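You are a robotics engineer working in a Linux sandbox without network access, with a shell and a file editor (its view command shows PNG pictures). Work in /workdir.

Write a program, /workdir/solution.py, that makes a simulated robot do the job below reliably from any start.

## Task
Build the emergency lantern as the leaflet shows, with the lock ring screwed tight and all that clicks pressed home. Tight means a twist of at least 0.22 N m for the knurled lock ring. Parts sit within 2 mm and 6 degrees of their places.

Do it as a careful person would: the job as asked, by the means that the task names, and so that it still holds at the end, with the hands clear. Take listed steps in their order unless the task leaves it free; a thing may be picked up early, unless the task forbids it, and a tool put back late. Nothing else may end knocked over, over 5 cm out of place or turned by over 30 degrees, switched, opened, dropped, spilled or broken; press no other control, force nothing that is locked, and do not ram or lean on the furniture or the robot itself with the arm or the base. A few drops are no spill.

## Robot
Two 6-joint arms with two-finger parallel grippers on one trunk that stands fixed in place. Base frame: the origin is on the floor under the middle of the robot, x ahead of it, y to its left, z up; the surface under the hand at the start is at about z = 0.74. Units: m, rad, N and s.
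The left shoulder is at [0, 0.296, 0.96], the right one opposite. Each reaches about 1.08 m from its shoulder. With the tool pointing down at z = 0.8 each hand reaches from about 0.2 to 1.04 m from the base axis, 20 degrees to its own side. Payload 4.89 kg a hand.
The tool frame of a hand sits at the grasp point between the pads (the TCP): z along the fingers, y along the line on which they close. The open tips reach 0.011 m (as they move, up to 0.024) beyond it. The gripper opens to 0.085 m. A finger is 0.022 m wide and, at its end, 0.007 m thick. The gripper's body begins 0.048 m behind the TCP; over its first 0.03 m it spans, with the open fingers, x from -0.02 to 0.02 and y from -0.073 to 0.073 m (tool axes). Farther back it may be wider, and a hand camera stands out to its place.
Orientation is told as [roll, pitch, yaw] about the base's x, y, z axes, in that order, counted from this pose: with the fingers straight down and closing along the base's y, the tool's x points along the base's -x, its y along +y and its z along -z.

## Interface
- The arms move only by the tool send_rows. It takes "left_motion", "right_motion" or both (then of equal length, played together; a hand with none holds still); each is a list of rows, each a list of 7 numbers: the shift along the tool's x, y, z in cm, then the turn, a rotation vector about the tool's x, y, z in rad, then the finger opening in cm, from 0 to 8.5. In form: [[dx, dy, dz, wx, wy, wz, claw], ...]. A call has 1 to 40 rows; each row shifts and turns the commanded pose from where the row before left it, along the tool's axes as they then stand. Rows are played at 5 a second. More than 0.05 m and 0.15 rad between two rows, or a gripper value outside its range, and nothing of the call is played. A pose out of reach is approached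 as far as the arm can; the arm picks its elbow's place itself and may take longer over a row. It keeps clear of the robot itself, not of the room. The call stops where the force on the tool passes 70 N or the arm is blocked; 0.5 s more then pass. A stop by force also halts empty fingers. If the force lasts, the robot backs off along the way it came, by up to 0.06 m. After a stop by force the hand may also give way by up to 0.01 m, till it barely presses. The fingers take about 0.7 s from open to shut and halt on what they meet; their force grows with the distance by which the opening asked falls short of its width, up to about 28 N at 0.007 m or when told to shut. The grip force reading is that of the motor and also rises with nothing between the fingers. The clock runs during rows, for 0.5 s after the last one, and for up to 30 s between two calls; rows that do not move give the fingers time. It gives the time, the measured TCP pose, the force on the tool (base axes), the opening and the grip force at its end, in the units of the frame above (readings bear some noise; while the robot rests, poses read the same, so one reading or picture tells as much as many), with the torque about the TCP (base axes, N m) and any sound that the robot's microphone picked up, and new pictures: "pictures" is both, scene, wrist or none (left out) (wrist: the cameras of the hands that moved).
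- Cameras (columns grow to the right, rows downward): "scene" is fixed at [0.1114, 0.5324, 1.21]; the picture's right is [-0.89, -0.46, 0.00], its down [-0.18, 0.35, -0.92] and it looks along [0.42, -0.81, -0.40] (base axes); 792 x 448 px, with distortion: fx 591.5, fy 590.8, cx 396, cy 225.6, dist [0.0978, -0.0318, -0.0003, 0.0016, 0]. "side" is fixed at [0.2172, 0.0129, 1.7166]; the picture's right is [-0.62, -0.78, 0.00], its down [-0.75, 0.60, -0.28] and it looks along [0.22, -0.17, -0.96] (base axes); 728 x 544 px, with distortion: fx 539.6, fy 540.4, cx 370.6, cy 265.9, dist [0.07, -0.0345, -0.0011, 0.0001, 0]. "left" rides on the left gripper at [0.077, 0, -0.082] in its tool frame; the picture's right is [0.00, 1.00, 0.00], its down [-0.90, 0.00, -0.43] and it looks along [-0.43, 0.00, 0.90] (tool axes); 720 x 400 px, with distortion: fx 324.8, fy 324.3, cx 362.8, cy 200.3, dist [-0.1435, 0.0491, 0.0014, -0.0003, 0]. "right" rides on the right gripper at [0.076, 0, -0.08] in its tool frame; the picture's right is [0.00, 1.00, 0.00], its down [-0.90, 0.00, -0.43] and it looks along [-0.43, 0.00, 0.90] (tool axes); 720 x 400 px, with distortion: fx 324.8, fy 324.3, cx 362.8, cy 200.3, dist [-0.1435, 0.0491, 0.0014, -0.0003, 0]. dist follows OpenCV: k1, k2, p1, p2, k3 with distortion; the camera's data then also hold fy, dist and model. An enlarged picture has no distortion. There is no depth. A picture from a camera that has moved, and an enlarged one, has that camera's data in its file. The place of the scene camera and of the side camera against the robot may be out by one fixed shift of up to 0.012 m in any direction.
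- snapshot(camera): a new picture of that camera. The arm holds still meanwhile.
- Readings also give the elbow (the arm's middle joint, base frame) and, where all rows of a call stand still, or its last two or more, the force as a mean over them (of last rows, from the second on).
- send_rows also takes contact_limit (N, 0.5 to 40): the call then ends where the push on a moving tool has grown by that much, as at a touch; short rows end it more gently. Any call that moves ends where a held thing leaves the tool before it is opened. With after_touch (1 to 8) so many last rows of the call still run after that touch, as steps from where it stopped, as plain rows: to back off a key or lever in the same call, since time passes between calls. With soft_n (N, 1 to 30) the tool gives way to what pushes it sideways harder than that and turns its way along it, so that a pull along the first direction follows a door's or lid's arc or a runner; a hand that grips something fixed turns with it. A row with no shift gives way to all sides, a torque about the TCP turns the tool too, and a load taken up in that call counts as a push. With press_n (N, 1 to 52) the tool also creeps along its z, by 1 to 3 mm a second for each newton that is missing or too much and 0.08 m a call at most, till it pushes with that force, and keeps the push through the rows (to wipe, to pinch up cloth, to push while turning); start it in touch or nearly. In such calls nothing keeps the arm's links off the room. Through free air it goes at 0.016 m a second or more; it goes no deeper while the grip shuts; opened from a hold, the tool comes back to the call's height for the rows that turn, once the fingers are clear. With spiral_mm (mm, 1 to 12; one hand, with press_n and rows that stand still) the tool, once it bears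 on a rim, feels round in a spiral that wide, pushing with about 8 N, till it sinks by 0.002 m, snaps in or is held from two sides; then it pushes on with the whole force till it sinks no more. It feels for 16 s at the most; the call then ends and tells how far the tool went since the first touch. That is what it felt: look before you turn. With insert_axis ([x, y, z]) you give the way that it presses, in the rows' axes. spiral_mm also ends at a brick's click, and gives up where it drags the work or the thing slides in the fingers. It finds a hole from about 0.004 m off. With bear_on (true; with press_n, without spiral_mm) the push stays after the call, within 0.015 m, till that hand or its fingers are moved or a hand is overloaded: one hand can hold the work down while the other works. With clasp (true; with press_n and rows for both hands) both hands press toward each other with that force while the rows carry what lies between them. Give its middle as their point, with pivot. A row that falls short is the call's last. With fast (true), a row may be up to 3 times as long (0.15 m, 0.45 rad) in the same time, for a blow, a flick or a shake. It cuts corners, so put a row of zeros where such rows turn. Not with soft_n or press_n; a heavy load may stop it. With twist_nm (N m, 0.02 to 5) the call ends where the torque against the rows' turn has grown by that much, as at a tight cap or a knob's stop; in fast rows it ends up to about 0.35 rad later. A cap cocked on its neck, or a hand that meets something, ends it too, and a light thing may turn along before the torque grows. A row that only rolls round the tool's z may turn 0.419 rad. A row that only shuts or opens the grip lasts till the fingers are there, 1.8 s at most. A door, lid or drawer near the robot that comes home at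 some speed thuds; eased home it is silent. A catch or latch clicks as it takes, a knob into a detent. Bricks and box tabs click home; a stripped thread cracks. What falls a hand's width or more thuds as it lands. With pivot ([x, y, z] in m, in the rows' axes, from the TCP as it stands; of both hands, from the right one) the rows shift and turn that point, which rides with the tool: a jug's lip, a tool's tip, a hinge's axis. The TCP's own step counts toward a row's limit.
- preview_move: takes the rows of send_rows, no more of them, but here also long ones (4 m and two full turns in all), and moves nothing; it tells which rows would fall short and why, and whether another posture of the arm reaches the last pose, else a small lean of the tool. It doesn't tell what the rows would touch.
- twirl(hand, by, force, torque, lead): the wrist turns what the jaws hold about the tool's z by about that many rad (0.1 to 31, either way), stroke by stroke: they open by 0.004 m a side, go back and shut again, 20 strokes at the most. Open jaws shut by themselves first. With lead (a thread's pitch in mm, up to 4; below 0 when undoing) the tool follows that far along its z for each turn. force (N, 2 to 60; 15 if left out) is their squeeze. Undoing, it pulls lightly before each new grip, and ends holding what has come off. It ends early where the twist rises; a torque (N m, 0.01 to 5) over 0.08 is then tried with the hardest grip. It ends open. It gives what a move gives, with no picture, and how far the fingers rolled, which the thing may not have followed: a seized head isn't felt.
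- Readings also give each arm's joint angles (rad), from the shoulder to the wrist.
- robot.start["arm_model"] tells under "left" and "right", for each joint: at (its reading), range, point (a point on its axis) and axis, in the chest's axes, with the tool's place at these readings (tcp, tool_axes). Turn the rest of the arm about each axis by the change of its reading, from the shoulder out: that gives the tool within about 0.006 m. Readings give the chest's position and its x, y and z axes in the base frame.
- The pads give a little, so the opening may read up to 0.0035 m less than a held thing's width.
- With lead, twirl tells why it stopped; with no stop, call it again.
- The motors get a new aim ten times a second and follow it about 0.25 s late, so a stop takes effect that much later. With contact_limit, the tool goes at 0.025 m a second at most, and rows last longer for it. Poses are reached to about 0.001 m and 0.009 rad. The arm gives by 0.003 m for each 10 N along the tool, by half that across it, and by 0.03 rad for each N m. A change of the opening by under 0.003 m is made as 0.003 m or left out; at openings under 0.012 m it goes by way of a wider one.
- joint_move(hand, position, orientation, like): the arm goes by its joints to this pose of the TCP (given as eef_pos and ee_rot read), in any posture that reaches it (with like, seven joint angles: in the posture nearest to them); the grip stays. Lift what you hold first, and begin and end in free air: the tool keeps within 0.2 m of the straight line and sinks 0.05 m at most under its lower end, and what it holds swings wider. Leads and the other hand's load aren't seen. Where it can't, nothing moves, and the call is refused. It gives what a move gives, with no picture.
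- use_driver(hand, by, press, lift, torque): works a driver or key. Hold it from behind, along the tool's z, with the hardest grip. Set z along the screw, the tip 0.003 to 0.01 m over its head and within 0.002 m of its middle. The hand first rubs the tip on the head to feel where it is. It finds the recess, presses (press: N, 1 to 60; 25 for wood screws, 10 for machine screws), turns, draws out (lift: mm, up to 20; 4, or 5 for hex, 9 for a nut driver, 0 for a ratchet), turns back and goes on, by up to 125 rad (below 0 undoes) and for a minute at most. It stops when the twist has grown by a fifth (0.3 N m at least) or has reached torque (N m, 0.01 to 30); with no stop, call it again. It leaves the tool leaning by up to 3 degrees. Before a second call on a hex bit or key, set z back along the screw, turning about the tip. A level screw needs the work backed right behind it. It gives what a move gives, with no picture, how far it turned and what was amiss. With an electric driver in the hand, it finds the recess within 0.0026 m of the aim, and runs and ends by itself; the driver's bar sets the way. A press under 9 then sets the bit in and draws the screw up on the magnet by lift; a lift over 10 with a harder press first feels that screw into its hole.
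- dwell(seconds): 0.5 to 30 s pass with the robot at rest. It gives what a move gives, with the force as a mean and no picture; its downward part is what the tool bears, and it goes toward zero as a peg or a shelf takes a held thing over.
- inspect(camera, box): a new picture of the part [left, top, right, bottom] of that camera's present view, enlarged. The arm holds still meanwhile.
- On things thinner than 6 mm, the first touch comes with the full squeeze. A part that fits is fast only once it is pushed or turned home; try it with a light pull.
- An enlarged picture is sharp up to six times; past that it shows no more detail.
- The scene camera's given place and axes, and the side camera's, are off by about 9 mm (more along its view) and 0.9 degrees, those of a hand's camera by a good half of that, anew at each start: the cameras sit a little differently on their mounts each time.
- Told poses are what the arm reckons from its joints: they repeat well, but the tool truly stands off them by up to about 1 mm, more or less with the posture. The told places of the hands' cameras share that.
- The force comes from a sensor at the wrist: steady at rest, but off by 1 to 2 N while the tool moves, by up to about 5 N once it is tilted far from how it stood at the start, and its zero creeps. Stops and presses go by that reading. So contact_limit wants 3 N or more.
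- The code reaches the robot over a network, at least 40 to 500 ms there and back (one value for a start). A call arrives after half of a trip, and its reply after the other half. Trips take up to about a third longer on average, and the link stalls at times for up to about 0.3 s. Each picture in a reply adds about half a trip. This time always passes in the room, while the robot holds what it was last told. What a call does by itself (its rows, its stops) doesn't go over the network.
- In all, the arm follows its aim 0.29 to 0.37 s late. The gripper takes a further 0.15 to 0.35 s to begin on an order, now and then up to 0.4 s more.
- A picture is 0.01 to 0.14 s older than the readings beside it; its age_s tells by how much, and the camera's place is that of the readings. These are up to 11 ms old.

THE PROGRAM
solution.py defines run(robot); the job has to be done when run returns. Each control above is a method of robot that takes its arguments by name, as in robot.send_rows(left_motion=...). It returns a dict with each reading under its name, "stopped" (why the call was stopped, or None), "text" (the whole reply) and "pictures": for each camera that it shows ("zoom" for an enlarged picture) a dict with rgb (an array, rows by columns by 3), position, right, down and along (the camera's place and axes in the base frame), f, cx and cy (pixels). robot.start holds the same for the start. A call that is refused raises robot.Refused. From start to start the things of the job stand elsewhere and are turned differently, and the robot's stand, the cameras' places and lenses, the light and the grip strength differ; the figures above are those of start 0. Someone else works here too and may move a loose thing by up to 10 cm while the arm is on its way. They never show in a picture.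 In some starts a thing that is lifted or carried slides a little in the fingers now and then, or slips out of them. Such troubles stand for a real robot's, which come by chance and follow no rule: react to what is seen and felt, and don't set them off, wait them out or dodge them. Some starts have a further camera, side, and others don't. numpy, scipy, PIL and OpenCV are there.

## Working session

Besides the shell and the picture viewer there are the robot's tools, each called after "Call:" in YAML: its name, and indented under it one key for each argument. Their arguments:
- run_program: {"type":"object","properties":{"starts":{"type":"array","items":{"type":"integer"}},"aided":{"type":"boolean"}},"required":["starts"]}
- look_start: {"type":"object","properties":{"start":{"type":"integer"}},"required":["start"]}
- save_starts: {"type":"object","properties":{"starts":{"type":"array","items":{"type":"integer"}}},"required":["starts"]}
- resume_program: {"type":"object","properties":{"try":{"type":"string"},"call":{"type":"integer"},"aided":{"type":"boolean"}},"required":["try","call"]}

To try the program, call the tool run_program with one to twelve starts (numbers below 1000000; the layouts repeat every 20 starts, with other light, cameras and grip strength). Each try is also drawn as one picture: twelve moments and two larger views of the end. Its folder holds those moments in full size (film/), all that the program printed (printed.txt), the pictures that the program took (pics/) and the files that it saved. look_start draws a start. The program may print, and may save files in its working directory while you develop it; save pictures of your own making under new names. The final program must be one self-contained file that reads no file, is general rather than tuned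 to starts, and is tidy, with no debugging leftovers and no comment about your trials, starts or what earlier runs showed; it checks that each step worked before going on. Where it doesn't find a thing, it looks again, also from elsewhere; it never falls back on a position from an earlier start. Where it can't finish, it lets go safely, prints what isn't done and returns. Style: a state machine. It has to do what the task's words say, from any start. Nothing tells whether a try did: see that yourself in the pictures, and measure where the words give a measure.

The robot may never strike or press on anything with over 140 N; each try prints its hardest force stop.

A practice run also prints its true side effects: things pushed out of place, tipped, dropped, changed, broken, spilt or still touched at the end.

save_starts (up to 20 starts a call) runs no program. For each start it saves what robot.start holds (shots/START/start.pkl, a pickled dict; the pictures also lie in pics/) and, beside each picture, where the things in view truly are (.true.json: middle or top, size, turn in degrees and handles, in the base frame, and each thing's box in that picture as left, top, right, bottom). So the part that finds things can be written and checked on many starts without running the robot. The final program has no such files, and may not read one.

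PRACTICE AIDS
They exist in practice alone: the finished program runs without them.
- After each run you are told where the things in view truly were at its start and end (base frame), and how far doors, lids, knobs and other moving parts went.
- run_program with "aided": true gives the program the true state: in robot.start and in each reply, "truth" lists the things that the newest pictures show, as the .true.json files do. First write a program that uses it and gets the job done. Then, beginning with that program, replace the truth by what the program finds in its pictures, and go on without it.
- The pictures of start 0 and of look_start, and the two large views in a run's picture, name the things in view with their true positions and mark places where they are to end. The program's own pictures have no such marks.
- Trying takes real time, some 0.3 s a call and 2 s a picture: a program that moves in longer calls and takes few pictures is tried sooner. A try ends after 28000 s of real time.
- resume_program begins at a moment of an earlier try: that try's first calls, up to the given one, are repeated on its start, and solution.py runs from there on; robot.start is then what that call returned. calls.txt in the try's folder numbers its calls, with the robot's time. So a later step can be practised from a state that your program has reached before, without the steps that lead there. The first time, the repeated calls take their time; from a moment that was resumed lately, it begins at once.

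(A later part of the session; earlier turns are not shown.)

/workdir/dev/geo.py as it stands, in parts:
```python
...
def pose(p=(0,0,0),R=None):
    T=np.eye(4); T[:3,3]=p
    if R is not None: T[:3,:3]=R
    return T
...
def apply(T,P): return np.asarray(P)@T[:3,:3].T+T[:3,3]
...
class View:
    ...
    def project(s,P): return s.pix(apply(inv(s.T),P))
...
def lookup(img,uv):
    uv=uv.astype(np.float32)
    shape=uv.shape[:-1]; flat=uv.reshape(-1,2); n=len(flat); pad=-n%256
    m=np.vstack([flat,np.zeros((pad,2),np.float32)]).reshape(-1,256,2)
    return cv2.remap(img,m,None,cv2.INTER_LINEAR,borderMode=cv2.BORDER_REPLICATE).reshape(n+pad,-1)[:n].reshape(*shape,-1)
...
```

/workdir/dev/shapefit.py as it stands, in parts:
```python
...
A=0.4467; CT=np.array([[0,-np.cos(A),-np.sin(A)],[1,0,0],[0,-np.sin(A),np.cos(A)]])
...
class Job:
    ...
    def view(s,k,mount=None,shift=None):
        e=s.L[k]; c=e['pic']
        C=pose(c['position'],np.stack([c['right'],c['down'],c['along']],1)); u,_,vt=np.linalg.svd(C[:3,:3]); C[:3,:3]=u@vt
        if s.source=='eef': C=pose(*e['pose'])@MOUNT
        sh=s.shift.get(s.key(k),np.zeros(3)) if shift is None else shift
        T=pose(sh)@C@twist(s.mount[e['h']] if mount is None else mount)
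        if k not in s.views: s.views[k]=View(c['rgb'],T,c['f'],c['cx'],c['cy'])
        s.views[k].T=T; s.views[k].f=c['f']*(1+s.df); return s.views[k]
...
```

View /tmp/a.png

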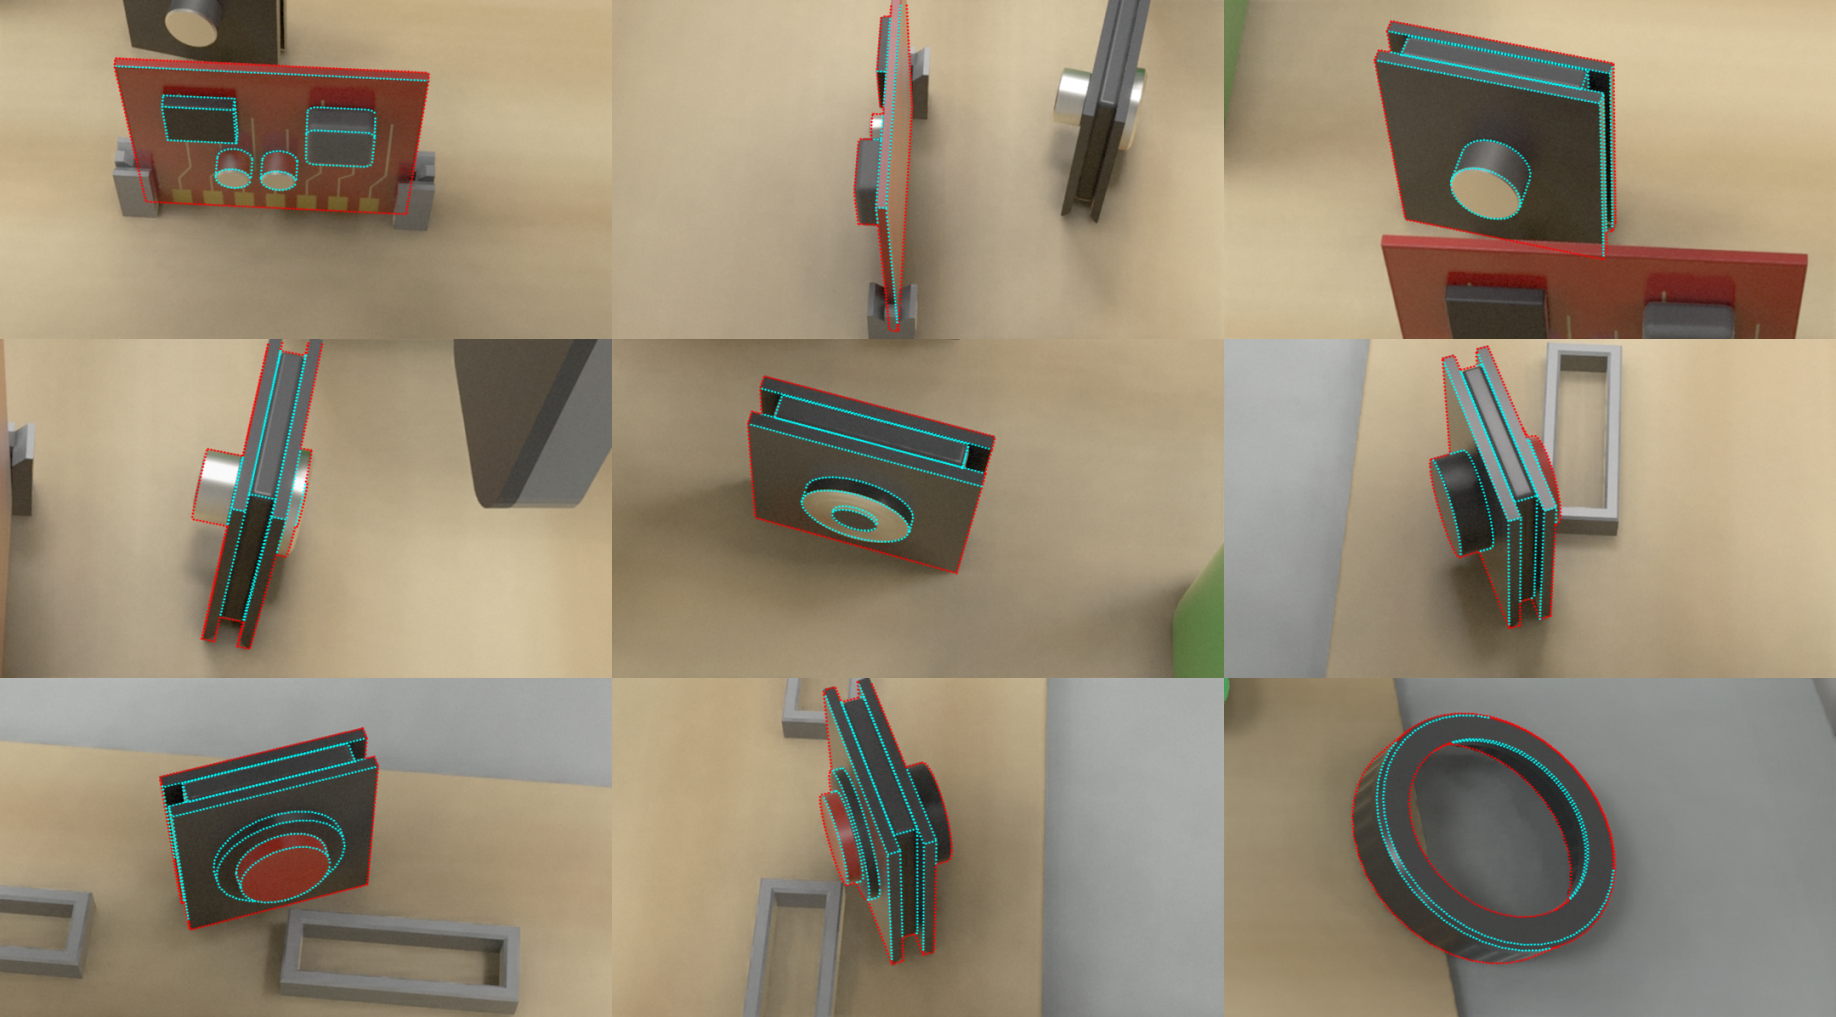

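```bash
cd /workdir
python - <<'E'
import pickle,json,numpy as np
np.set_printoptions(suppress=True,precision=4,linewidth=200)
s=pickle.load(open('shots/0/start.pkl','rb'))
print(s.keys())
for h in('left','right'):
    m=s['arm_model'][h]
    print(h,m.keys() if isinstance(m,dict) else type(m))
    print(json.dumps(m,default=lambda a:np.asarray(a).tolist()))
for k in range(20):
    s=pickle.load(open(f'shots/{k}/start.pkl','rb'))
    T={}
    import glob
    for f in glob.glob(f'shots/{k}/pics/*.true.json'):
        for t in json.load(open(f))['things']: T[t['name']]=t
    c=T.get('lantern chassis'); b=T.get('lantern lamp parts board')
    print(k,'B',b and b['centre'][:2],b and b['yaw'],'ch',c and (c['centre'][:2],c['yaw'],c['tilt']),'L',np.round(s['left_eef_pos'],2),'R',np.round(s['right_eef_pos'],2),np.round(s['right_ee_rot'],2),len(T),list(s['pictures']))
E
```

```text
dict_keys(['stopped', 'text', 'clock', 'left_eef_pos', 'left_ee_rot', 'left_wrist_force', 'left_moment', 'left_width', 'left_grip_force', 'left_joint angles', 'left_elbow', 'right_eef_pos', 'right_ee_rot', 'right_wrist_force', 'right_moment', 'right_width', 'right_grip_force', 'right_joint angles', 'right_elbow', 'chest position', 'chest axes', 'pictures', 'arm_model'])
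left dict_keys(['at', 'range', 'point', 'axis', 'slides', 'tcp', 'tool_axes'])
{"at": [0.45169, 0.33318, 0.0, 1.47096, 1.80415, 1.57062, 0.45204], "range": [[-2.96706, 2.96706], [-1.65806, 1.95477], [0.0, 0.0], [0.03491, 2.86234], [-1.15192, 4.76475], [-2.96706, 2.96706], [-3.05433, 3.05433]], "point": [[0.06, 0.42, 0.0], [-0.0002, 0.2958, 0.0], [-0.0002, 0.2958, 0.0], [0.182, 0.353, 0.4016], [0.5251, 0.1866, 0.311], [0.4697, 0.0723, 0.311], [0.5597, 0.0287, 0.211]], "axis": [[0.0, 0.0, -1.0], [0.4364, 0.8997, 0.0], [0.0, 0.0, 0.0], [0.4364, 0.8997, 0.0], [-0.4364, -0.8997, 0.0], [0.8997, -0.4364, 0.0], [0.0001, 0.0002, 1.0]], "slides": [false, false, false, false, false, false, false], "tcp": [0.5597, 0.0286, 0.0689], "tool_axes": [[-1.0, -0.0005, 0.0001], [-0.0005, 1.0, -0.0002], [-0.0001, -0.0002, -1.0]]}
right dict_keys(['at', 'range', 'point', 'axis', 'slides', 'tcp', 'tool_axes'])
{"at": [-0.35692, -0.21991, 0.0, 2.18306, 1.96262, 1.57027, -0.35692], "range": [[-2.96706, 2.96706], [-1.65806, 1.95477], [0.0, 0.0], [0.03491, 2.86234], [-1.15192, 4.76475], [-2.96706, 2.96706], [-3.05433, 3.05433]], "point": [[0.06, -0.42, 0.0], [0.1082, -0.2907, 0.0], [0.1082, -0.2907, 0.0], [-0.0244, -0.381, 0.4148], [0.3149, -0.5076, 0.2649], [0.3593, -0.3886, 0.2649], [0.453, -0.4235, 0.1648]], "axis": [[0.0, 0.0, 1.0], [0.3494, 0.937, 0.0], [0.0, 0.0, 0.0], [0.3494, 0.937, 0.0], [-0.3494, -0.937, 0.0], [-0.937, 0.3494, 0.0005], [-0.0003, 0.0006, -1.0]], "slides": [false, false, false, false, false, false, false], "tcp": [0.4529, -0.4234, 0.0228], "tool_axes": [[-1.0, 0.0, 0.0003], [0.0, 1.0, 0.0006], [-0.0003, 0.0006, -1.0]]}
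0 B [0.505, -0.407] -90.0 ch ([0.57, -0.201], -88.0, 0) L [0.56 0.03 1.03] R [ 0.45 -0.42  0.98] [0. 0. 0.] 16 ['scene', 'right', 'left', 'side']
1 B [0.605, -0.357] -90.0 ch ([0.609, -0.173], 168.0, 0) L [0.56 0.07 1.03] R [ 0.51 -0.42  0.99] [0. 0. 0.] 16 ['scene', 'right', 'left', 'side']
2 B [0.655, -0.457] -90.0 ch ([0.719, -0.234], -35.0, 0) L [0.56 0.06 1.07] R [ 0.63 -0.44  1.07] [ 0. -0.  0.] 16 ['scene', 'right', 'left', 'side']
3 B [0.505, -0.457] -90.0 ch ([0.546, -0.246], -95.0, 0) L [ 0.56 -0.02  1.03] R [ 0.5  -0.53  1.01] [0. 0. 0.] 16 ['scene', 'right', 'left', 'side']
4 B [0.605, -0.457] -90.0 ch ([0.654, -0.235], 13.0, 0) L [0.56 0.03 1.07] R [ 0.59 -0.53  0.99] [0. 0. 0.] 16 ['scene', 'right', 'left', 'side']
5 B [0.505, -0.357] -90.0 ch ([0.498, -0.139], -45.0, 0) L [0.55 0.12 1.08] R [ 0.42 -0.37  1.03] [ 0. -0.  0.] 16 ['scene', 'right', 'left', 'side']
6 B [0.705, -0.357] -90.0 ch ([0.738, -0.155], -23.0, 0) L [0.55 0.1  1.08] R [ 0.58 -0.43  1.06] [0. 0. 0.] 16 ['scene', 'right', 'left', 'side']
7 B [0.705, -0.357] -90.0 ch ([0.761, -0.149], -160.0, 0) L [0.55 0.1  1.07] R [ 0.67 -0.35  1.03] [0. 0. 0.] 16 ['scene', 'right', 'left', 'side']
8 B None None ch ([0.666, -0.144], -85.0, 0) L [0.55 0.08 1.09] R [ 0.53 -0.36  1.08] [0. 0. 0.] 16 ['scene', 'right', 'left', 'side']
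9 B None None ch ([0.66, -0.1], -11.0, 0) L [0.56 0.08 1.08] R [ 0.43 -0.36  1.04] [ 0. -0.  0.] 16 ['scene', 'right', 'left', 'side']
10 B None None ch ([0.615, -0.189], 48.0, 0) L [0.64 0.05 0.99] R [ 0.51 -0.38  1.  ] [ 0. -0.  0.] 16 ['scene', 'right', 'left', 'side']
11 B [0.605, -0.407] -90.0 ch ([0.655, -0.166], -7.0, 0) L [0.56 0.04 1.06] R [ 0.62 -0.49  1.02] [0. 0. 0.] 16 ['scene', 'right', 'left', 'side']
12 B [0.805, -0.357] -90.0 ch ([0.808, -0.14], -98.0, 0) L [0.66 0.26 1.08] R [ 0.57 -0.33  1.01] [0. 0. 0.] 16 ['scene', 'right', 'left', 'side']
13 B [0.555, -0.357] -90.0 ch ([0.611, -0.144], -76.0, 0) L [0.62 0.11 1.04] R [ 0.45 -0.33  0.98] [0. 0. 0.] 16 ['scene', 'right', 'left', 'side']
14 B [0.559, -0.464] -95.0 ch ([0.608, -0.249], 92.0, 0) L [0.56 0.03 1.09] R [ 0.47 -0.53  1.01] [0. 0. 0.] 16 ['scene', 'right', 'left', 'side']
15 B [0.505, -0.457] -90.0 ch ([0.567, -0.208], 16.0, 0) L [0.56 0.04 1.08] R [ 0.57 -0.51  1.02] [0. 0. 0.] 16 ['scene', 'right', 'left', 'side']
16 B None None ch ([0.761, -0.131], -15.0, 0) L [0.62 0.19 1.05] R [ 0.47 -0.31  1.04] [0. 0. 0.] 16 ['scene', 'right', 'left', 'side']
17 B None None ch ([0.663, -0.244], 180.0, 0) L [0.56 0.   1.07] R [ 0.53 -0.48  1.08] [0. 0. 0.] 16 ['scene', 'right', 'left', 'side']
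18 B [0.805, -0.357] -90.0 ch ([0.805, -0.147], 6.0, 0) L [0.54 0.14 1.06] R [ 0.63 -0.42  0.99] [0. 0. 0.] 16 ['scene', 'right', 'left', 'side']
19 B None None ch ([0.597, -0.166], -6.0, 0) L [0.55 0.12 0.99] R [ 0.58 -0.42  1.07] [ 0.  0. -0.] 16 ['scene', 'right', 'left', 'side']
```

```bash
cd /workdir; df -h /workdir | tail -1; ls runs/005_start3 runs/005_start3/pics | head -20; python - <<'E'
import sys; sys.path.insert(0,'dev')
from shapefit import *
L=pickle.load(open('runs/005_start3/log.pkl','rb'))
ims=[]
for k in range(4):
    e=L[k]; c=e['pic']; C=pose(c['position'],np.stack([c['right'],c['down'],c['along']],1)); v=View(c['rgb'],C,c['f'],c['cx'],c['cy'])
    T=pose(*e['pose'])
    # rectify onto the tool's y-z plane (x-z for the last), 2.5 px per mm
    a,z=np.meshgrid(np.arange(-110,110,.5),np.arange(-190,50,.5))
    P=np.stack([a*0,a,z],-1) if k<3 else np.stack([a,a*0,z],-1)
    im=lookup(c['rgb'],v.project(apply(T,P*MM)))[:,:,::-1]; im=(255*(im/255.)**.5).astype(np.uint8).copy()
    for g in range(-100,101,20): cv2.line(im,((g+110)*2,0),((g+110)*2,480),(0,160,255) if g==0 else (255,200,0),1); cv2.putText(im,str(g),((g+110)*2-10,475),0,.33,(0,0,255),1)
    for g in range(-180,41,20): cv2.line(im,(0,(g+190)*2),(440,(g+190)*2),(0,160,255) if g==0 else (255,200,0),1); cv2.putText(im,str(g),(0,(g+190)*2),0,.33,(0,0,255),1)
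    ims.append(im)
cv2.imwrite('/tmp/a.png',cv2.resize(np.vstack([np.hstack(ims[:2]),np.hstack(ims[2:])]),None,fx=1.4,fy=1.4))
E
```

```text
/dev/vda        252G  1.8G   80G   3% /
runs/005_start3:
calls.txt
film
film.png
log.pkl
pics
printed.txt
solution.py

runs/005_start3/pics:
000_left.json
000_left.png
000_right.json
000_right.png
000_scene.json
000_scene.png
000_side.json
000_side.png
004_zoom.json
004_zoom.png
```

View /tmp/a.png

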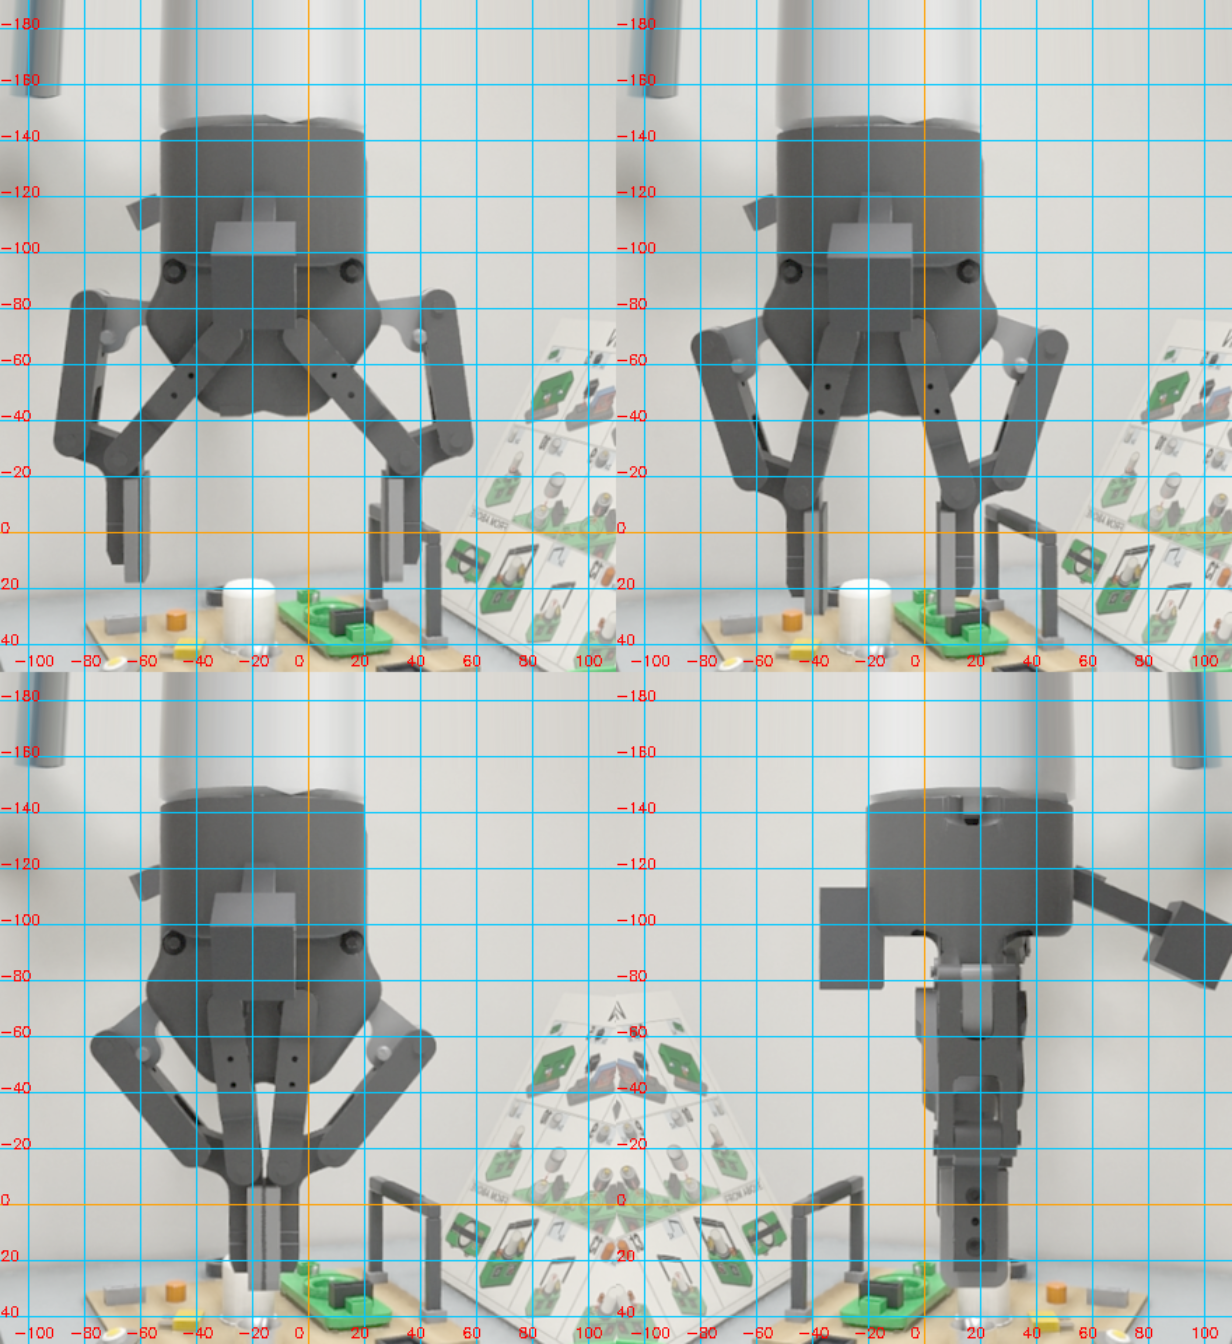

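```bash
mkdir -p /workdir/src; cd /workdir; cat > src/a_geometry.py <<'E'
"""Builds the emergency lantern of the leaflet.

The hand cameras are calibrated on the finger pads, the parts are found by fitting their
shapes to the pictures, and each part is taken with a grip that also suits its seat.
Lengths are metres, except in the shape and grip tables, which are millimetres.
"""
from collections import Counter
from dataclasses import dataclass
from functools import cached_property, lru_cache

import cv2
import numpy as np
from scipy.spatial.transform import Rotation

MM = 1e-3
UP = np.array([0., 0., 1.])
TOOL_DOWN = np.diag([-1., 1., -1.])
TABLE = 0.74
BOARD_TOP = TABLE + 6 * MM


class Trouble(Exception):
    """A step did not work; the state machine decides how to go on."""


# ---------------------------------------------------------------- poses

def turn(vector):
    return cv2.Rodrigues(np.asarray(vector, float))[0]


def turn_vector(R):
    return Rotation.from_matrix(R).as_rotvec()


def pose(position=(0, 0, 0), R=np.eye(3)):
    T = np.eye(4)
    T[:3, :3], T[:3, 3] = R, position
    return T


def spin(angle):
    return pose(R=turn([0, 0, angle]))


def raised(T, height):
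    return pose(height * UP) @ T


def inverse(T):
    return pose(-T[:3, :3].T @ T[:3, 3], T[:3, :3].T)


def apply(T, points):
    return np.asarray(points) @ T[:3, :3].T + T[:3, 3]


def norm(v):
    return np.linalg.norm(v, axis=-1)


def unit(v):
    return v / np.maximum(norm(v), 1e-12)[..., None]


def swing(a, b):
    """The shortest turn that takes the unit vector a to b, as a rotation vector."""
    axis = np.cross(a, b)
    if norm(axis) < 1e-9:
        return np.zeros(3) if np.dot(a, b) > 0 else np.pi * unit(np.cross(a, np.roll(a, 1) + [0, 1e-3, 0]))
    return unit(axis) * np.arctan2(norm(axis), np.dot(a, b))


def lean_and_yaw(R):
    """Splits R into a lean of its z axis and a yaw: R = turn(lean) @ turn(yaw * UP)."""
    lean = swing(UP, R[:, 2])
    level = turn(-lean) @ R
    return lean, np.arctan2(level[1, 0], level[0, 0])


def wrapped(angle):
    return (angle + np.pi) % (2 * np.pi) - np.pi


def apart(A, B):
    """The distance and the angle between two poses."""
    return norm(A[:3, 3] - B[:3, 3]), norm(turn_vector(A[:3, :3].T @ B[:3, :3]))


# ---------------------------------------------------------------- meshes

def rect(width, depth, radius=0, x=0, y=0):
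    corners = []
    for k, (sx, sy) in enumerate(((1, 1), (-1, 1), (-1, -1), (1, -1))):
        for a in (np.linspace(0, np.pi / 2, 6) + k * np.pi / 2 if radius else [0]):
            corners.append((x + sx * (width / 2 - radius) + radius * np.cos(a),
                            y + sy * (depth / 2 - radius) + radius * np.sin(a)))
    return np.array(corners)


def circle(radius, x=0, y=0, n=32):
    a = np.arange(n) * 2 * np.pi / n
    return np.stack([x + radius * np.cos(a), y + radius * np.sin(a)], 1)


def loft(*levels, capped=True):
    """A solid through a list of (outline, height)."""
    rings = [np.column_stack([outline, np.broadcast_to(z, len(outline))]) for outline, z in levels]
    if capped:
        first, last = (np.broadcast_to(r.mean(0), r.shape) for r in (rings[0], rings[-1]))
        rings = [first] + rings + [last]
    return np.array(rings)


def box(width, depth, bottom, top, x=0, y=0, radius=0):
    outline = rect(width, depth, radius, x, y)
    return loft((outline, bottom), (outline, top))


def lathe(*profile, x=0, y=0, n=32, capped=True):
    return loft(*[(circle(r, x, y, n), z) for r, z in profile], capped=capped)


def socket(outer, inner, bottom, top, floor, x=0, y=0, lead=1.2):
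    wall, hole = rect(*outer, 0, x, y), rect(*inner, 0, x, y)
    mouth = rect(inner[0] + 2 * lead, inner[1] + 2 * lead, 0, x, y)
    return loft((wall, bottom), (wall, top), (mouth, top), (hole, top - lead), (hole, floor))


def facing(solid):
    """Lays a solid down so that its height points to the front (-y) and its y points up."""
    return np.stack([solid[..., 0], -solid[..., 2], solid[..., 1]], -1)


class Mesh:
    """Solids (in millimetres), each with the tone that it shows in a picture."""

    def __init__(self, solids):
        points, quads, edges, sides, owner = [], [], [], [], []
        for k, (solid, _) in enumerate(solids):
            levels, around, _ = solid.shape
            v = np.arange(levels * around).reshape(levels, around) + sum(map(len, points))
            w = np.roll(v, -1, 1)
            f = np.arange((levels - 1) * around).reshape(-1, around) + len(owner)
            quads.append(np.stack([v[:-1], w[:-1], w[1:], v[1:]], -1).reshape(-1, 4))
            edges += [np.stack([v[:-1], w[:-1]], -1), np.stack([v[:-1], v[1:]], -1)]
            sides += [np.stack([f, np.roll(f, 1, 0)], -1), np.stack([np.roll(f, 1, 1), f], -1)]
            points.append(solid.reshape(-1, 3) * MM)
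            owner += [k] * f.size
        self.tones = [tone for _, tone in solids]
        self.owner = np.array(owner)
        self.points, self.quads = np.vstack(points), np.vstack(quads)
        corners = self.points[self.quads]
        cross = np.cross(corners[:, 2] - corners[:, 0], corners[:, 3] - corners[:, 1])
        self.areas, self.normals, self.centres = norm(cross) / 2, unit(cross), corners.mean(1)
        edges, sides = (np.vstack([a.reshape(-1, 2) for a in group]) for group in (edges, sides))
        bend = (self.normals[sides[:, 0]] * self.normals[sides[:, 1]]).sum(1)
        real = (norm(self.points[edges[:, 0]] - self.points[edges[:, 1]]) > 2e-5) & (bend < 0.9999)
        self.edges, self.sides, self.sharp = edges[real], sides[real], bend[real] < 0.85
        halves = np.vstack([self.quads[:, [0, 1, 2]], self.quads[:, [0, 2, 3]]])
        a, b, c = self.points[halves.T]
        real = norm(np.cross(b - a, c - a)) > 1e-8
        self.triangles, self.triangle_face = halves[real], np.tile(np.arange(len(self.quads)), 2)[real]
        self.middle = (self.points.min(0) + self.points.max(0)) / 2
        self.radius = norm(self.points - self.middle).max()

    def fronts(self, eye):
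        return ((eye - self.centres) * self.normals).sum(1) > 0

    @lru_cache(None)
    def cloud(self, spacing=3 * MM):
        """Points all over the surface, edges and corners included."""
        found = []
        for a, b, c, d in self.points[self.quads]:
            s, t = (np.linspace(0, 1, int(np.ceil(max(norm(p), norm(q)) / spacing)) + 1)
                    for p, q in ((b - a, c - d), (d - a, c - b)))
            s, t = s[:, None, None], t[:, None]
            found.append(((a + (b - a) * s) * (1 - t) + (d + (c - d) * s) * t).reshape(-1, 3))
        found = np.vstack(found)
        return found[np.unique(np.round(found / spacing * 2.5), axis=0, return_index=True)[1]]

    @cached_property
    def spots(self):
        """Points inside the faces that have a known tone, and the face of each."""
        weight = self.areas / np.sqrt(np.bincount(self.owner, self.areas))[self.owner]
        weight = np.cumsum(weight * np.array([tone is not None for tone in self.tones])[self.owner])
        k = np.arange(360 if weight[-1] else 0)
        face = np.searchsorted(weight, (k + 0.5) / 360 * weight[-1])
        s, t = (0.12 + 0.76 * (k[:, None] * step % 1) for step in (0.7549, 0.5698))
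        a, b, c, d = self.points[self.quads[face].T]
        return (a + (b - a) * s) * (1 - t) + (d + (c - d) * s) * t, face


E
cat > src/b_shapes.py <<'E'
# ---------------------------------------------------------------- shapes
# A part's frame is that of its seat: x along the lantern toward the relay, y to the back, z up.

def chassis_shape():
    step = rect(131.8, 51.6, 6.6)
    solids = [box(138, 58, 0, 7.5, radius=9.7),
              loft((step, 7.5), (step, 11.4), (rect(128.7, 48.5, 5.1), 13)),
              socket((57.4, 25.4), (53, 21), 13, 22.9, 13.1, -26.1, 11),
              socket((34.9, 30.8), (28.8, 24.8), 13, 29.9, 25, 36.1, 7)]
    solids += [box(6.5, 8.2, 13, 31, x, -8) for x in (-51.4, -0.8)]
    return [(solid, 'dark') for solid in solids]


def battery_shape():
    return [(box(51.8, 19.7, 0, 35.8), 'blue'), (facing(box(42, 19, 9.85, 9.9, 0, 18)), 'label')]


def card_shape():
    solids = [(box(50, 1.6, 0, 42), 'red'), (facing(box(11.8, 9.8, 0.8, 3, -12, 30)), 'dark'),
              (facing(box(11.3, 10.8, 0.8, 5.3, 11.5, 28.5, 1.5)), 'dark')]
    return solids + [(facing(lathe((3.1, 0.8), (3.1, 5), x=x, y=16.7, n=12)), None) for x in (-7, 1)]


def blade(width, length, x, y):
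    full = rect(0.8, width, 0, x, y)
    return loft((rect(0.8, width - 3, 0, x, y), -length), (full, 1.5 - length), (full, 0)), None


def relay_shape():
    return [(box(27.8, 23.7, 0, 26), 'dark')] + [blade(6.3, 12, x, y) for x in (-7.5, 7.5) for y in (-6, 6)]


def shell_shape():
    def wall(width, depth, radius):
        outline = rect(width, depth, radius)
        slots = [(x + dx, -depth / 2) for x in (-30.15, 30.15) for dx in (-14.5, -13.21, -13.2, 13.2, 13.21, 14.5)]
        return np.vstack([outline[:18], slots, outline[18:]])
    top = np.r_[[57.8] * 18, [57.8, 56.5, 27.7, 27.7, 56.5, 57.8] * 2, [57.8] * 6]
    outer, inner = wall(138.2, 58, 9.8), wall(132.4, 52.2, 6.9)
    return [(loft((inner, 0), (outer, 0), (outer, top), (inner, top), (inner, 0), capped=False), 'green')]


def panel_shape(*rounds):
    solids = [(box(31, 1.85, 0, 32, 0, y), 'dark') for y in (-2.68, 2.68)] + [(box(25.2, 3.5, 2.2, 31.95), 'dark')]
    return solids + [(facing(lathe((r, a), (r, b), y=16, n=20)), tone) for r, a, b, tone in rounds]


def deck_shape():
    collar = lathe((25.2, 7.9), (25.2, 16.4), (24.5, 17), (23.9, 15), (18.8, 15), (17.5, 13.7), (17.5, 8))
    solids = [(box(138, 58, 0, 7.9, radius=9.5), 'green'), (collar, 'green'),
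              (socket((13.8, 34.2), (9.5, 29.9), 7.9, 27.2, 22.2, -43.35), 'dark'),
              (lathe((3, 10.3), (3, 18.4), (2, 19.4), x=42.25, n=12), None),
              (lathe((5.2, 7.9), (5.2, 10.1), x=42.25, n=6), None)]
    return solids + [(socket((13.4, 17.6), (8.6, 12.6), 7.9, 17.9, 8.1, x), 'green') for x in (-61.4, 61.4)]


def diode_shape():
    return [(lathe((17.1, 0), (17.1, 18)), 'grey'), (lathe((9.1, 18), (9.1, 22.8), (7.9, 24), n=24), 'grey'),
            (lathe((5.5, 24), (5.2, 24.6), (3, 25.3), n=16), 'yellow')]


def reflector_shape():
    return [(lathe((9.75, 0), (18.05, 0), (18.05, 18), (16.9, 18), (9.75, 7.4), (9.75, 0), capped=False), None)]


def dome_shape():
    a = np.linspace(0, np.pi / 2, 7)
    shoulder = zip(13 + 8.4 * np.cos(a), 46.4 + 7.5 * np.sin(a))
    return [(lathe((23.4, 0), (23.4, 2.5), (21.4, 2.5), *shoulder), 'white')]


def ring_shape():
    profile = (26.3, 0), (29, 0), (29, 12), (28, 13), (21.9, 13), (21.9, 11.5), (26.3, 11.5), (26.3, 0)
    return [(lathe(*profile, capped=False), 'dark')]


def fuse_shape():
    return [(box(8.6, 29.1, 0, 21.4), 'yellow')] + [blade(8.25, 12.9, 0, y) for y in (-8.15, 8.15)]


def knob_shape():
    return [(lathe((8.95, 0), (8.95, 14), (8, 15), n=24), 'orange')]


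def handle_shape():
    solids = [box(7.6, 11.4, 0, 85.9, x) for x in (-61.4, 61.4)]
    solids += [facing(box(130.3, 10, -5.9, 5.9, 0, 90.7)), facing(box(69.5, 11.6, -6.7, 6.7, 0, 90.7))]
    return [(solid, 'dark') for solid in solids]


def tip_of(opening):
    """How far the finger tips stand out beyond the TCP."""
    return np.sqrt(0.0575 ** 2 - (opening / 2 - 0.0057) ** 2) - 0.0335


def pads_shape():
    """The finger pads of the wide open gripper, in the tool's frame."""
    tip, length = tip_of(0.0851) / MM, 37.6
    outline = np.vstack([rect(22, 2 * length, 4.3, 0, tip - length)[:12], [(-11, tip - length), (11, tip - length)]])
    layers = (43.05, 44.55), (44.55, 49.7), (-44.55, -43.05), (-49.7, -44.55)
    return [(facing(loft((outline, a), (outline, b))), None) for a, b in layers]


@lru_cache(None)
def gripper_mesh(opening_mm):
    """The gripper as blocks in the tool's frame."""
    def link(a, b, half_width, half_thickness):
        along = unit(np.subtract(b, a))
        across = np.array([-along[1], along[0]]) * half_thickness
        a, b = a - 0.7 * half_thickness * along, b + 0.7 * half_thickness * along
        outline = np.array([a - across, b - across, b + across, a + across])
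        return loft((outline, -half_width), (outline, half_width))[..., [2, 0, 1]]
    y, tip, share = opening_mm / 2, tip_of(opening_mm * MM) / MM, opening_mm / 85
    knuckle, heel, crank = (y + 8, tip - 42), (y + 27, tip - 49), (55 + 13 * share, -62 - 24 * share)
    finger = [box(22, 7.5, tip - 38, tip, 0, y + 3.75), box(22, 6, tip - 38, tip - 6, 0, y + 10.5),
              link(knuckle, heel, 14, 6.5), link((11, -77), knuckle, 19.5, 6), link(heel, crank, 13, 6.5)]
    body = [loft((rect(40, 84), -102), (rect(40, 84), -78), (rect(40, 42), -48)),
            lathe((39, -150), (39, -101), n=12), box(60, 34, -128, -82, 68), box(26, 36, -121, -82, -44)]
    return Mesh([(solid, None) for solid in finger + [solid * [-1, -1, 1] for solid in finger] + body])


E
cat > /tmp/t.py <<'E'
import sys; sys.path.insert(0,'/workdir/dev')
from shapefit import *
L=pickle.load(open('/workdir/runs/005_start3/log.pkl','rb'))
J=Job(L,'eef'); J.mount,J.pose,J.dims,J.shift=pickle.load(open('/tmp/j5.pkl','rb'))
v=J.view(26); T=J.pose['battery']
for u,w in((1097-720,600-399),(1205-720,460-399),(1199-720,557-399),(1096-720,702-399)):
    d=v.T[:3,:3]@np.r_[(np.array([v.w-1-u,v.h-1-w])-v.c)/v.f,1]; o=apply(inv(T),v.T[:3,3]); d=T[:3,:3].T@d
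    print((o+d*(-.01-o[1])/d[1])*1000)
E
python /tmp/t.py
```

```text
[-20.46 -10.    31.24]
[ 19.85 -10.    30.86]
[ 21.14 -10.    10.76]
[-19.94 -10.    10.93]
```

```bash
cd /workdir; sed -i 's/box(42, 19, 9.85, 9.9, 0, 18)/box(41.6, 20, 9.85, 9.9, 0, 21)/' src/b_shapes.py; python - <<'E'
import pickle,numpy as np
s=pickle.load(open('shots/0/start.pkl','rb')); c=s['pictures']['left']; print({k:v for k,v in c.items() if k!='rgb'})
L=pickle.load(open('runs/005_start3/log.pkl','rb'))
for k in(4,6,7,10,11): c=L[k]['pic']; print({k:v for k,v in c.items() if k!='rgb'},c['rgb'].shape)
E
grep -v '^step' runs/005_start3/printed.txt | cut -c1-400 | head -90; head -12 runs/005_start3/calls.txt | cut -c1-250; ls runs/005_start3/pics | tail -3
```

```text
{'position': array([0.483 , 0.0286, 1.1107]), 'right': array([-4.0e-04,  1.0e+00,  1.2e-03]), 'down': array([ 9.019e-01, -1.000e-04,  4.320e-01]), 'along': array([ 0.4319,  0.0012, -0.9019]), 'f': 324.8, 'cx': 362.8, 'cy': 200.3, 'fy': 324.3, 'dist': array([-0.1435,  0.0491,  0.0014, -0.0003,  0.    ]), 'model': 'radial', 'age_s': 0.028}
{'position': array([ 0.3437, -0.2001,  1.0326]), 'right': array([-6.3e-03,  1.0e+00, -8.0e-04]), 'down': array([0.9033, 0.0061, 0.429 ]), 'along': array([ 0.429 ,  0.002 , -0.9033]), 'f': 678.1, 'cx': 662.8, 'cy': -62.3, 'age_s': 0.11} (399, 720, 3)
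{'position': array([ 0.3437, -0.2001,  1.0326]), 'right': array([-6.3e-03,  1.0e+00, -9.0e-04]), 'down': array([0.9033, 0.0061, 0.429 ]), 'along': array([ 0.429 ,  0.002 , -0.9033]), 'f': 593.6, 'cx': 365.5, 'cy': 0.7, 'age_s': 0.085} (399, 720, 3)
{'position': array([ 0.3437, -0.2001,  1.0326]), 'right': array([-6.3e-03,  1.0e+00, -8.0e-04]), 'down': array([0.9033, 0.0061, 0.429 ]), 'along': array([ 0.429 ,  0.002 , -0.9033]), 'f': 594.1, 'cx': 344.6, 'cy': 0.7, 'age_s': 0.097} (399, 720, 3)
{'position': array([ 0.4096, -0.2454,  1.0776]), 'right': array([ 2.6e-03,  1.0e+00, -7.0e-04]), 'down': array([ 0.9033, -0.002 ,  0.429 ]), 'along': array([ 0.429 , -0.0017, -0.9033]), 'f': 1459.7, 'cx': 363.4, 'cy': 267.3, 'age_s': 0.101} (399, 720, 3)
{'position': array([ 0.4096, -0.2454,  1.0776]), 'right': array([ 2.6e-03,  1.0e+00, -7.0e-04]), 'down': array([ 0.9033, -0.002 ,  0.429 ]), 'along': array([ 0.429 , -0.0017, -0.9033]), 'f': 1902.1, 'cx': 561.6, 'cy': 263.8, 'age_s': 0.11} (399, 720, 3)
[0.3201976  0.10660416 0.9576    ] -1.227191328914892
go left [0.3202 0.1066 0.9576] -> [0.3202, 0.1069, 0.9575] [0.002, -0.002, -1.227] F [0.0, -0.4, -0.2] w 0.0851 t 2.9 None
go left [0.3202 0.1066 0.9576] -> [0.3203, 0.1069, 0.9576] [-0.001, -0.005, -1.229] F [0.4, -0.3, 0.0] w 0.0399 t 7.5 None
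go left [0.3202 0.1066 0.9576] -> [0.3203, 0.1067, 0.9576] [0.007, 0.004, -1.229] F [0.0, 0.0, 0.0] w 0.0 t 12.0 None
go left [0.3202 0.1066 0.9576] -> [0.3203, 0.1061, 0.9575] [0.0, 0.0, 0.349] F [-0.2, -0.1, -0.1] w 0.0851 t 18.0 None
go left [ 0.42 -0.2   0.95] -> [0.42, -0.2, 0.9508] [0.004, 0.002, 0.004] F [0.5, 0.4, 0.1] w 0.0851 t 23.2 None
left 8.5 0.0851 0.1
left 5.0 0.0505 0.1
left 2.0 0.0205 0.0
left 0 0.0 27.1
go left [ 0.4  -0.15  0.95] -> [0.3997, -0.1501, 0.9499] [-0.002, -0.005, -0.004] F [0.2, 0.2, 0.0] w 0.0851 t 87.9 None
go left [0.36 0.2  0.95] -> [0.3596, 0.2, 0.95] [-0.004, 0.002, 0.0] F [0.5, 0.2, 0.1] w 0.0851 t 108.0 None
go left [0.36 0.2  0.8 ] -> [0.3609, 0.2006, 0.8011] [0.009, 0.0, -0.002] F [0.3, -0.2, 0.4] w 0.0 t 109.8 None
go left [0.36  0.2   0.775] -> [0.3611, 0.2, 0.7751] [-0.003, 0.004, -0.002] F [0.4, 0.3, 0.4] w 0.0 t 161.0 None
go left [0.36  0.2   0.755] -> [0.3595, 0.1996, 0.764] [0.0, -0.002, -0.002] F [0.3, 0.3, 0.5] w 0.0 t 164.3 stopped in row 1 (left hand): the force on the tool changed by as much as was asked; the commanded pose now lies on the row's line, as far along as the tool got
clock: 164.3
left_eef_pos: [0.3595, 0.1996, 0.764]
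left_ee_rot: [0.0, -0.002, -0.002]
left_wrist_force: [0.3, 0.3, 0.5]
left_moment: [-0.04, 0.07, 0.01]
left_width: 0.0
left_grip_force: 29.5
left_joint angles: [0.265, 0.251, 0.0, 2.524, 2.777, 1.571, 0.264]
left_elbow: [0.16, 0.385, 1.372]
right_eef_pos: [0.497, -0.5255, 1.006]
right_ee_rot: [0.0, 0.0, 0.0]
right_wrist_force: [0.2, -0.2, -0.4]
right_moment: [0.03, 0.03, -0.01]
right_width: 0.0851
right_grip_force: 0.0
right_joint angles: [-0.539, -0.093, 0.0, 2.014, 1.923, 1.571, -0.539]
right_elbow: [0.0299, -0.3941, 1.383]
left joints allow a turn about the tool's z of: [3.316, -2.793]
chest position: [0.0, 0.0002, 0.9601]
chest axes: [[1.0, 0.0, 0.0], [0.0, 1.0, 0.0], [0.0, 0.0, 1.0]]
stopped in row 1 (left hand): the force on the tool changed by as much as was asked; the commanded pose now lies on the row's line, as far along as the tool got
clock: 165.8
left_eef_pos: [0.3595, 0.1996, 0.764]
left_ee_rot: [0.0, -0.004, -0.002]
left_wrist_force: [0.5, 0.2, 0.5]
left_mean force: [0.46, 0.27, 0.57]
left_moment: [-0.03, 0.07, 0.0]
left_width: 0.0
left_grip_force: 30.4
left_joint angles: [0.265, 0.251, 0.0, 2.524, 2.78, 1.571, 0.264]
left_elbow: [0.16, 0.385, 1.372]
right_eef_pos: [0.497, -0.5255, 1.0061]
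right_ee_rot: [0.0, 0.0, 0.0]
right_wrist_force: [0.0, -0.1, -0.2]
right_mean force: [0.04, -0.23, -0.25]
right_moment: [0.01, 0.0, -0.01]
right_width: 0.0851
right_grip_force: 0.0
right_joint angles: [-0.539, -0.093, 0.0, 2.014, 1.923, 1.571, -0.539]
right_elbow: [0.0299, -0.3941, 1.383]
left joints allow a turn about the tool's z of: [3.316, -2.793]
chest position: [-0.0001, 0.0002, 0.9601]
chest axes: [[1.0, 0.0, 0.0], [0.0, 1.0, 0.0], [0.0, 0.0, 1.0]]
clock: 168.8
left_eef_pos: [0.3596, 0.1996, 0.7639]
left_ee_rot: [-0.002, 0.0, -0.002]
left_wrist_force: [-5.5, 0.8, 19.3]
left_mean force: [-5.34, 0.69, 18.76]
left_moment: [-0.03, 0.24, -0.01]
left_width: 0.0
left_grip_force: 29.8
left_joint angles: [0.264, 0.253, 0.0, 2.522, 2.775, 1.569, 0.262]
left_elbow: [0.1609, 0.3861, 1.372]
right_eef_pos: [0.4967, -0.5256, 1.0062]
right_ee_rot: [0.0, -0.002, 0.0]
right_wrist_force: [-0.3, -0.2, -0.4]
right_mean force: [0.03, -0.24, -0.27]
right_moment: [0.02, -0.03, -0.01]
right_width: 0.0851
right_grip_force: 0.1
right_joint angles: [-0.539, -0.093, 0.0, 2.014, 1.923, 1.571, -0.539]
right_elbow: [0.0299, -0.3941, 1.383]
left joints allow a turn about the tool's z of: [3.316, -2.793]
chest position: [-0.0004, 0.0001, 0.9601]
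chest axes: [[1.0, 0.0, 0.0004], [0.0, 1.0, 0.0001], [-0.0004, -0.0001, 1.0]]
go left [0.36 0.2  0.85] -> [0.36, 0.2005, 0.8433] [0.0, -0.004, 0.005] F [-0.1, 0.3, 0.0] w 0.0 t 170.2 None
go left [0.36 0.35 1.  ] -> [0.3605, 0.3494, 1.0004] [-0.003, 0.0, -0.002] F [-0.1, -0.2, 0.1] w 0.0851 t 172.2 None
go right [ 0.45 -0.3   0.97] -> [0.4501, -0.2995, 0.9698] [-0.003, 0.0, 0.0] F [0.3, -1.2, 0.1] w 0.0851 t 174.4 None
right 8.5 0.0851 0.0
right 5.0 0.0505 0.0
right 2.0 0.0205 0.1
right 0 0.0 27.5
go right [ 0.45 -0.35  0.97] -> [0.4491, -0.3501, 0.9704] [0.002, -0.004, 0.004] F [0.5, -0.6, -0.4] w 0.0851 t 234.9 None
1 2.9 s send_rows
2 5.1 s send_rows
3 5.4 s inspect
4 7.5 s send_rows
5 9.7 s send_rows
6 9.9 s inspect
7 12.0 s send_rows
8 14.2 s send_rows
9 14.5 s inspect
10 18.0 s send_rows
11 20.2 s send_rows
12 20.5 s inspect
214_zoom.png
215_zoom.json
215_zoom.png
```

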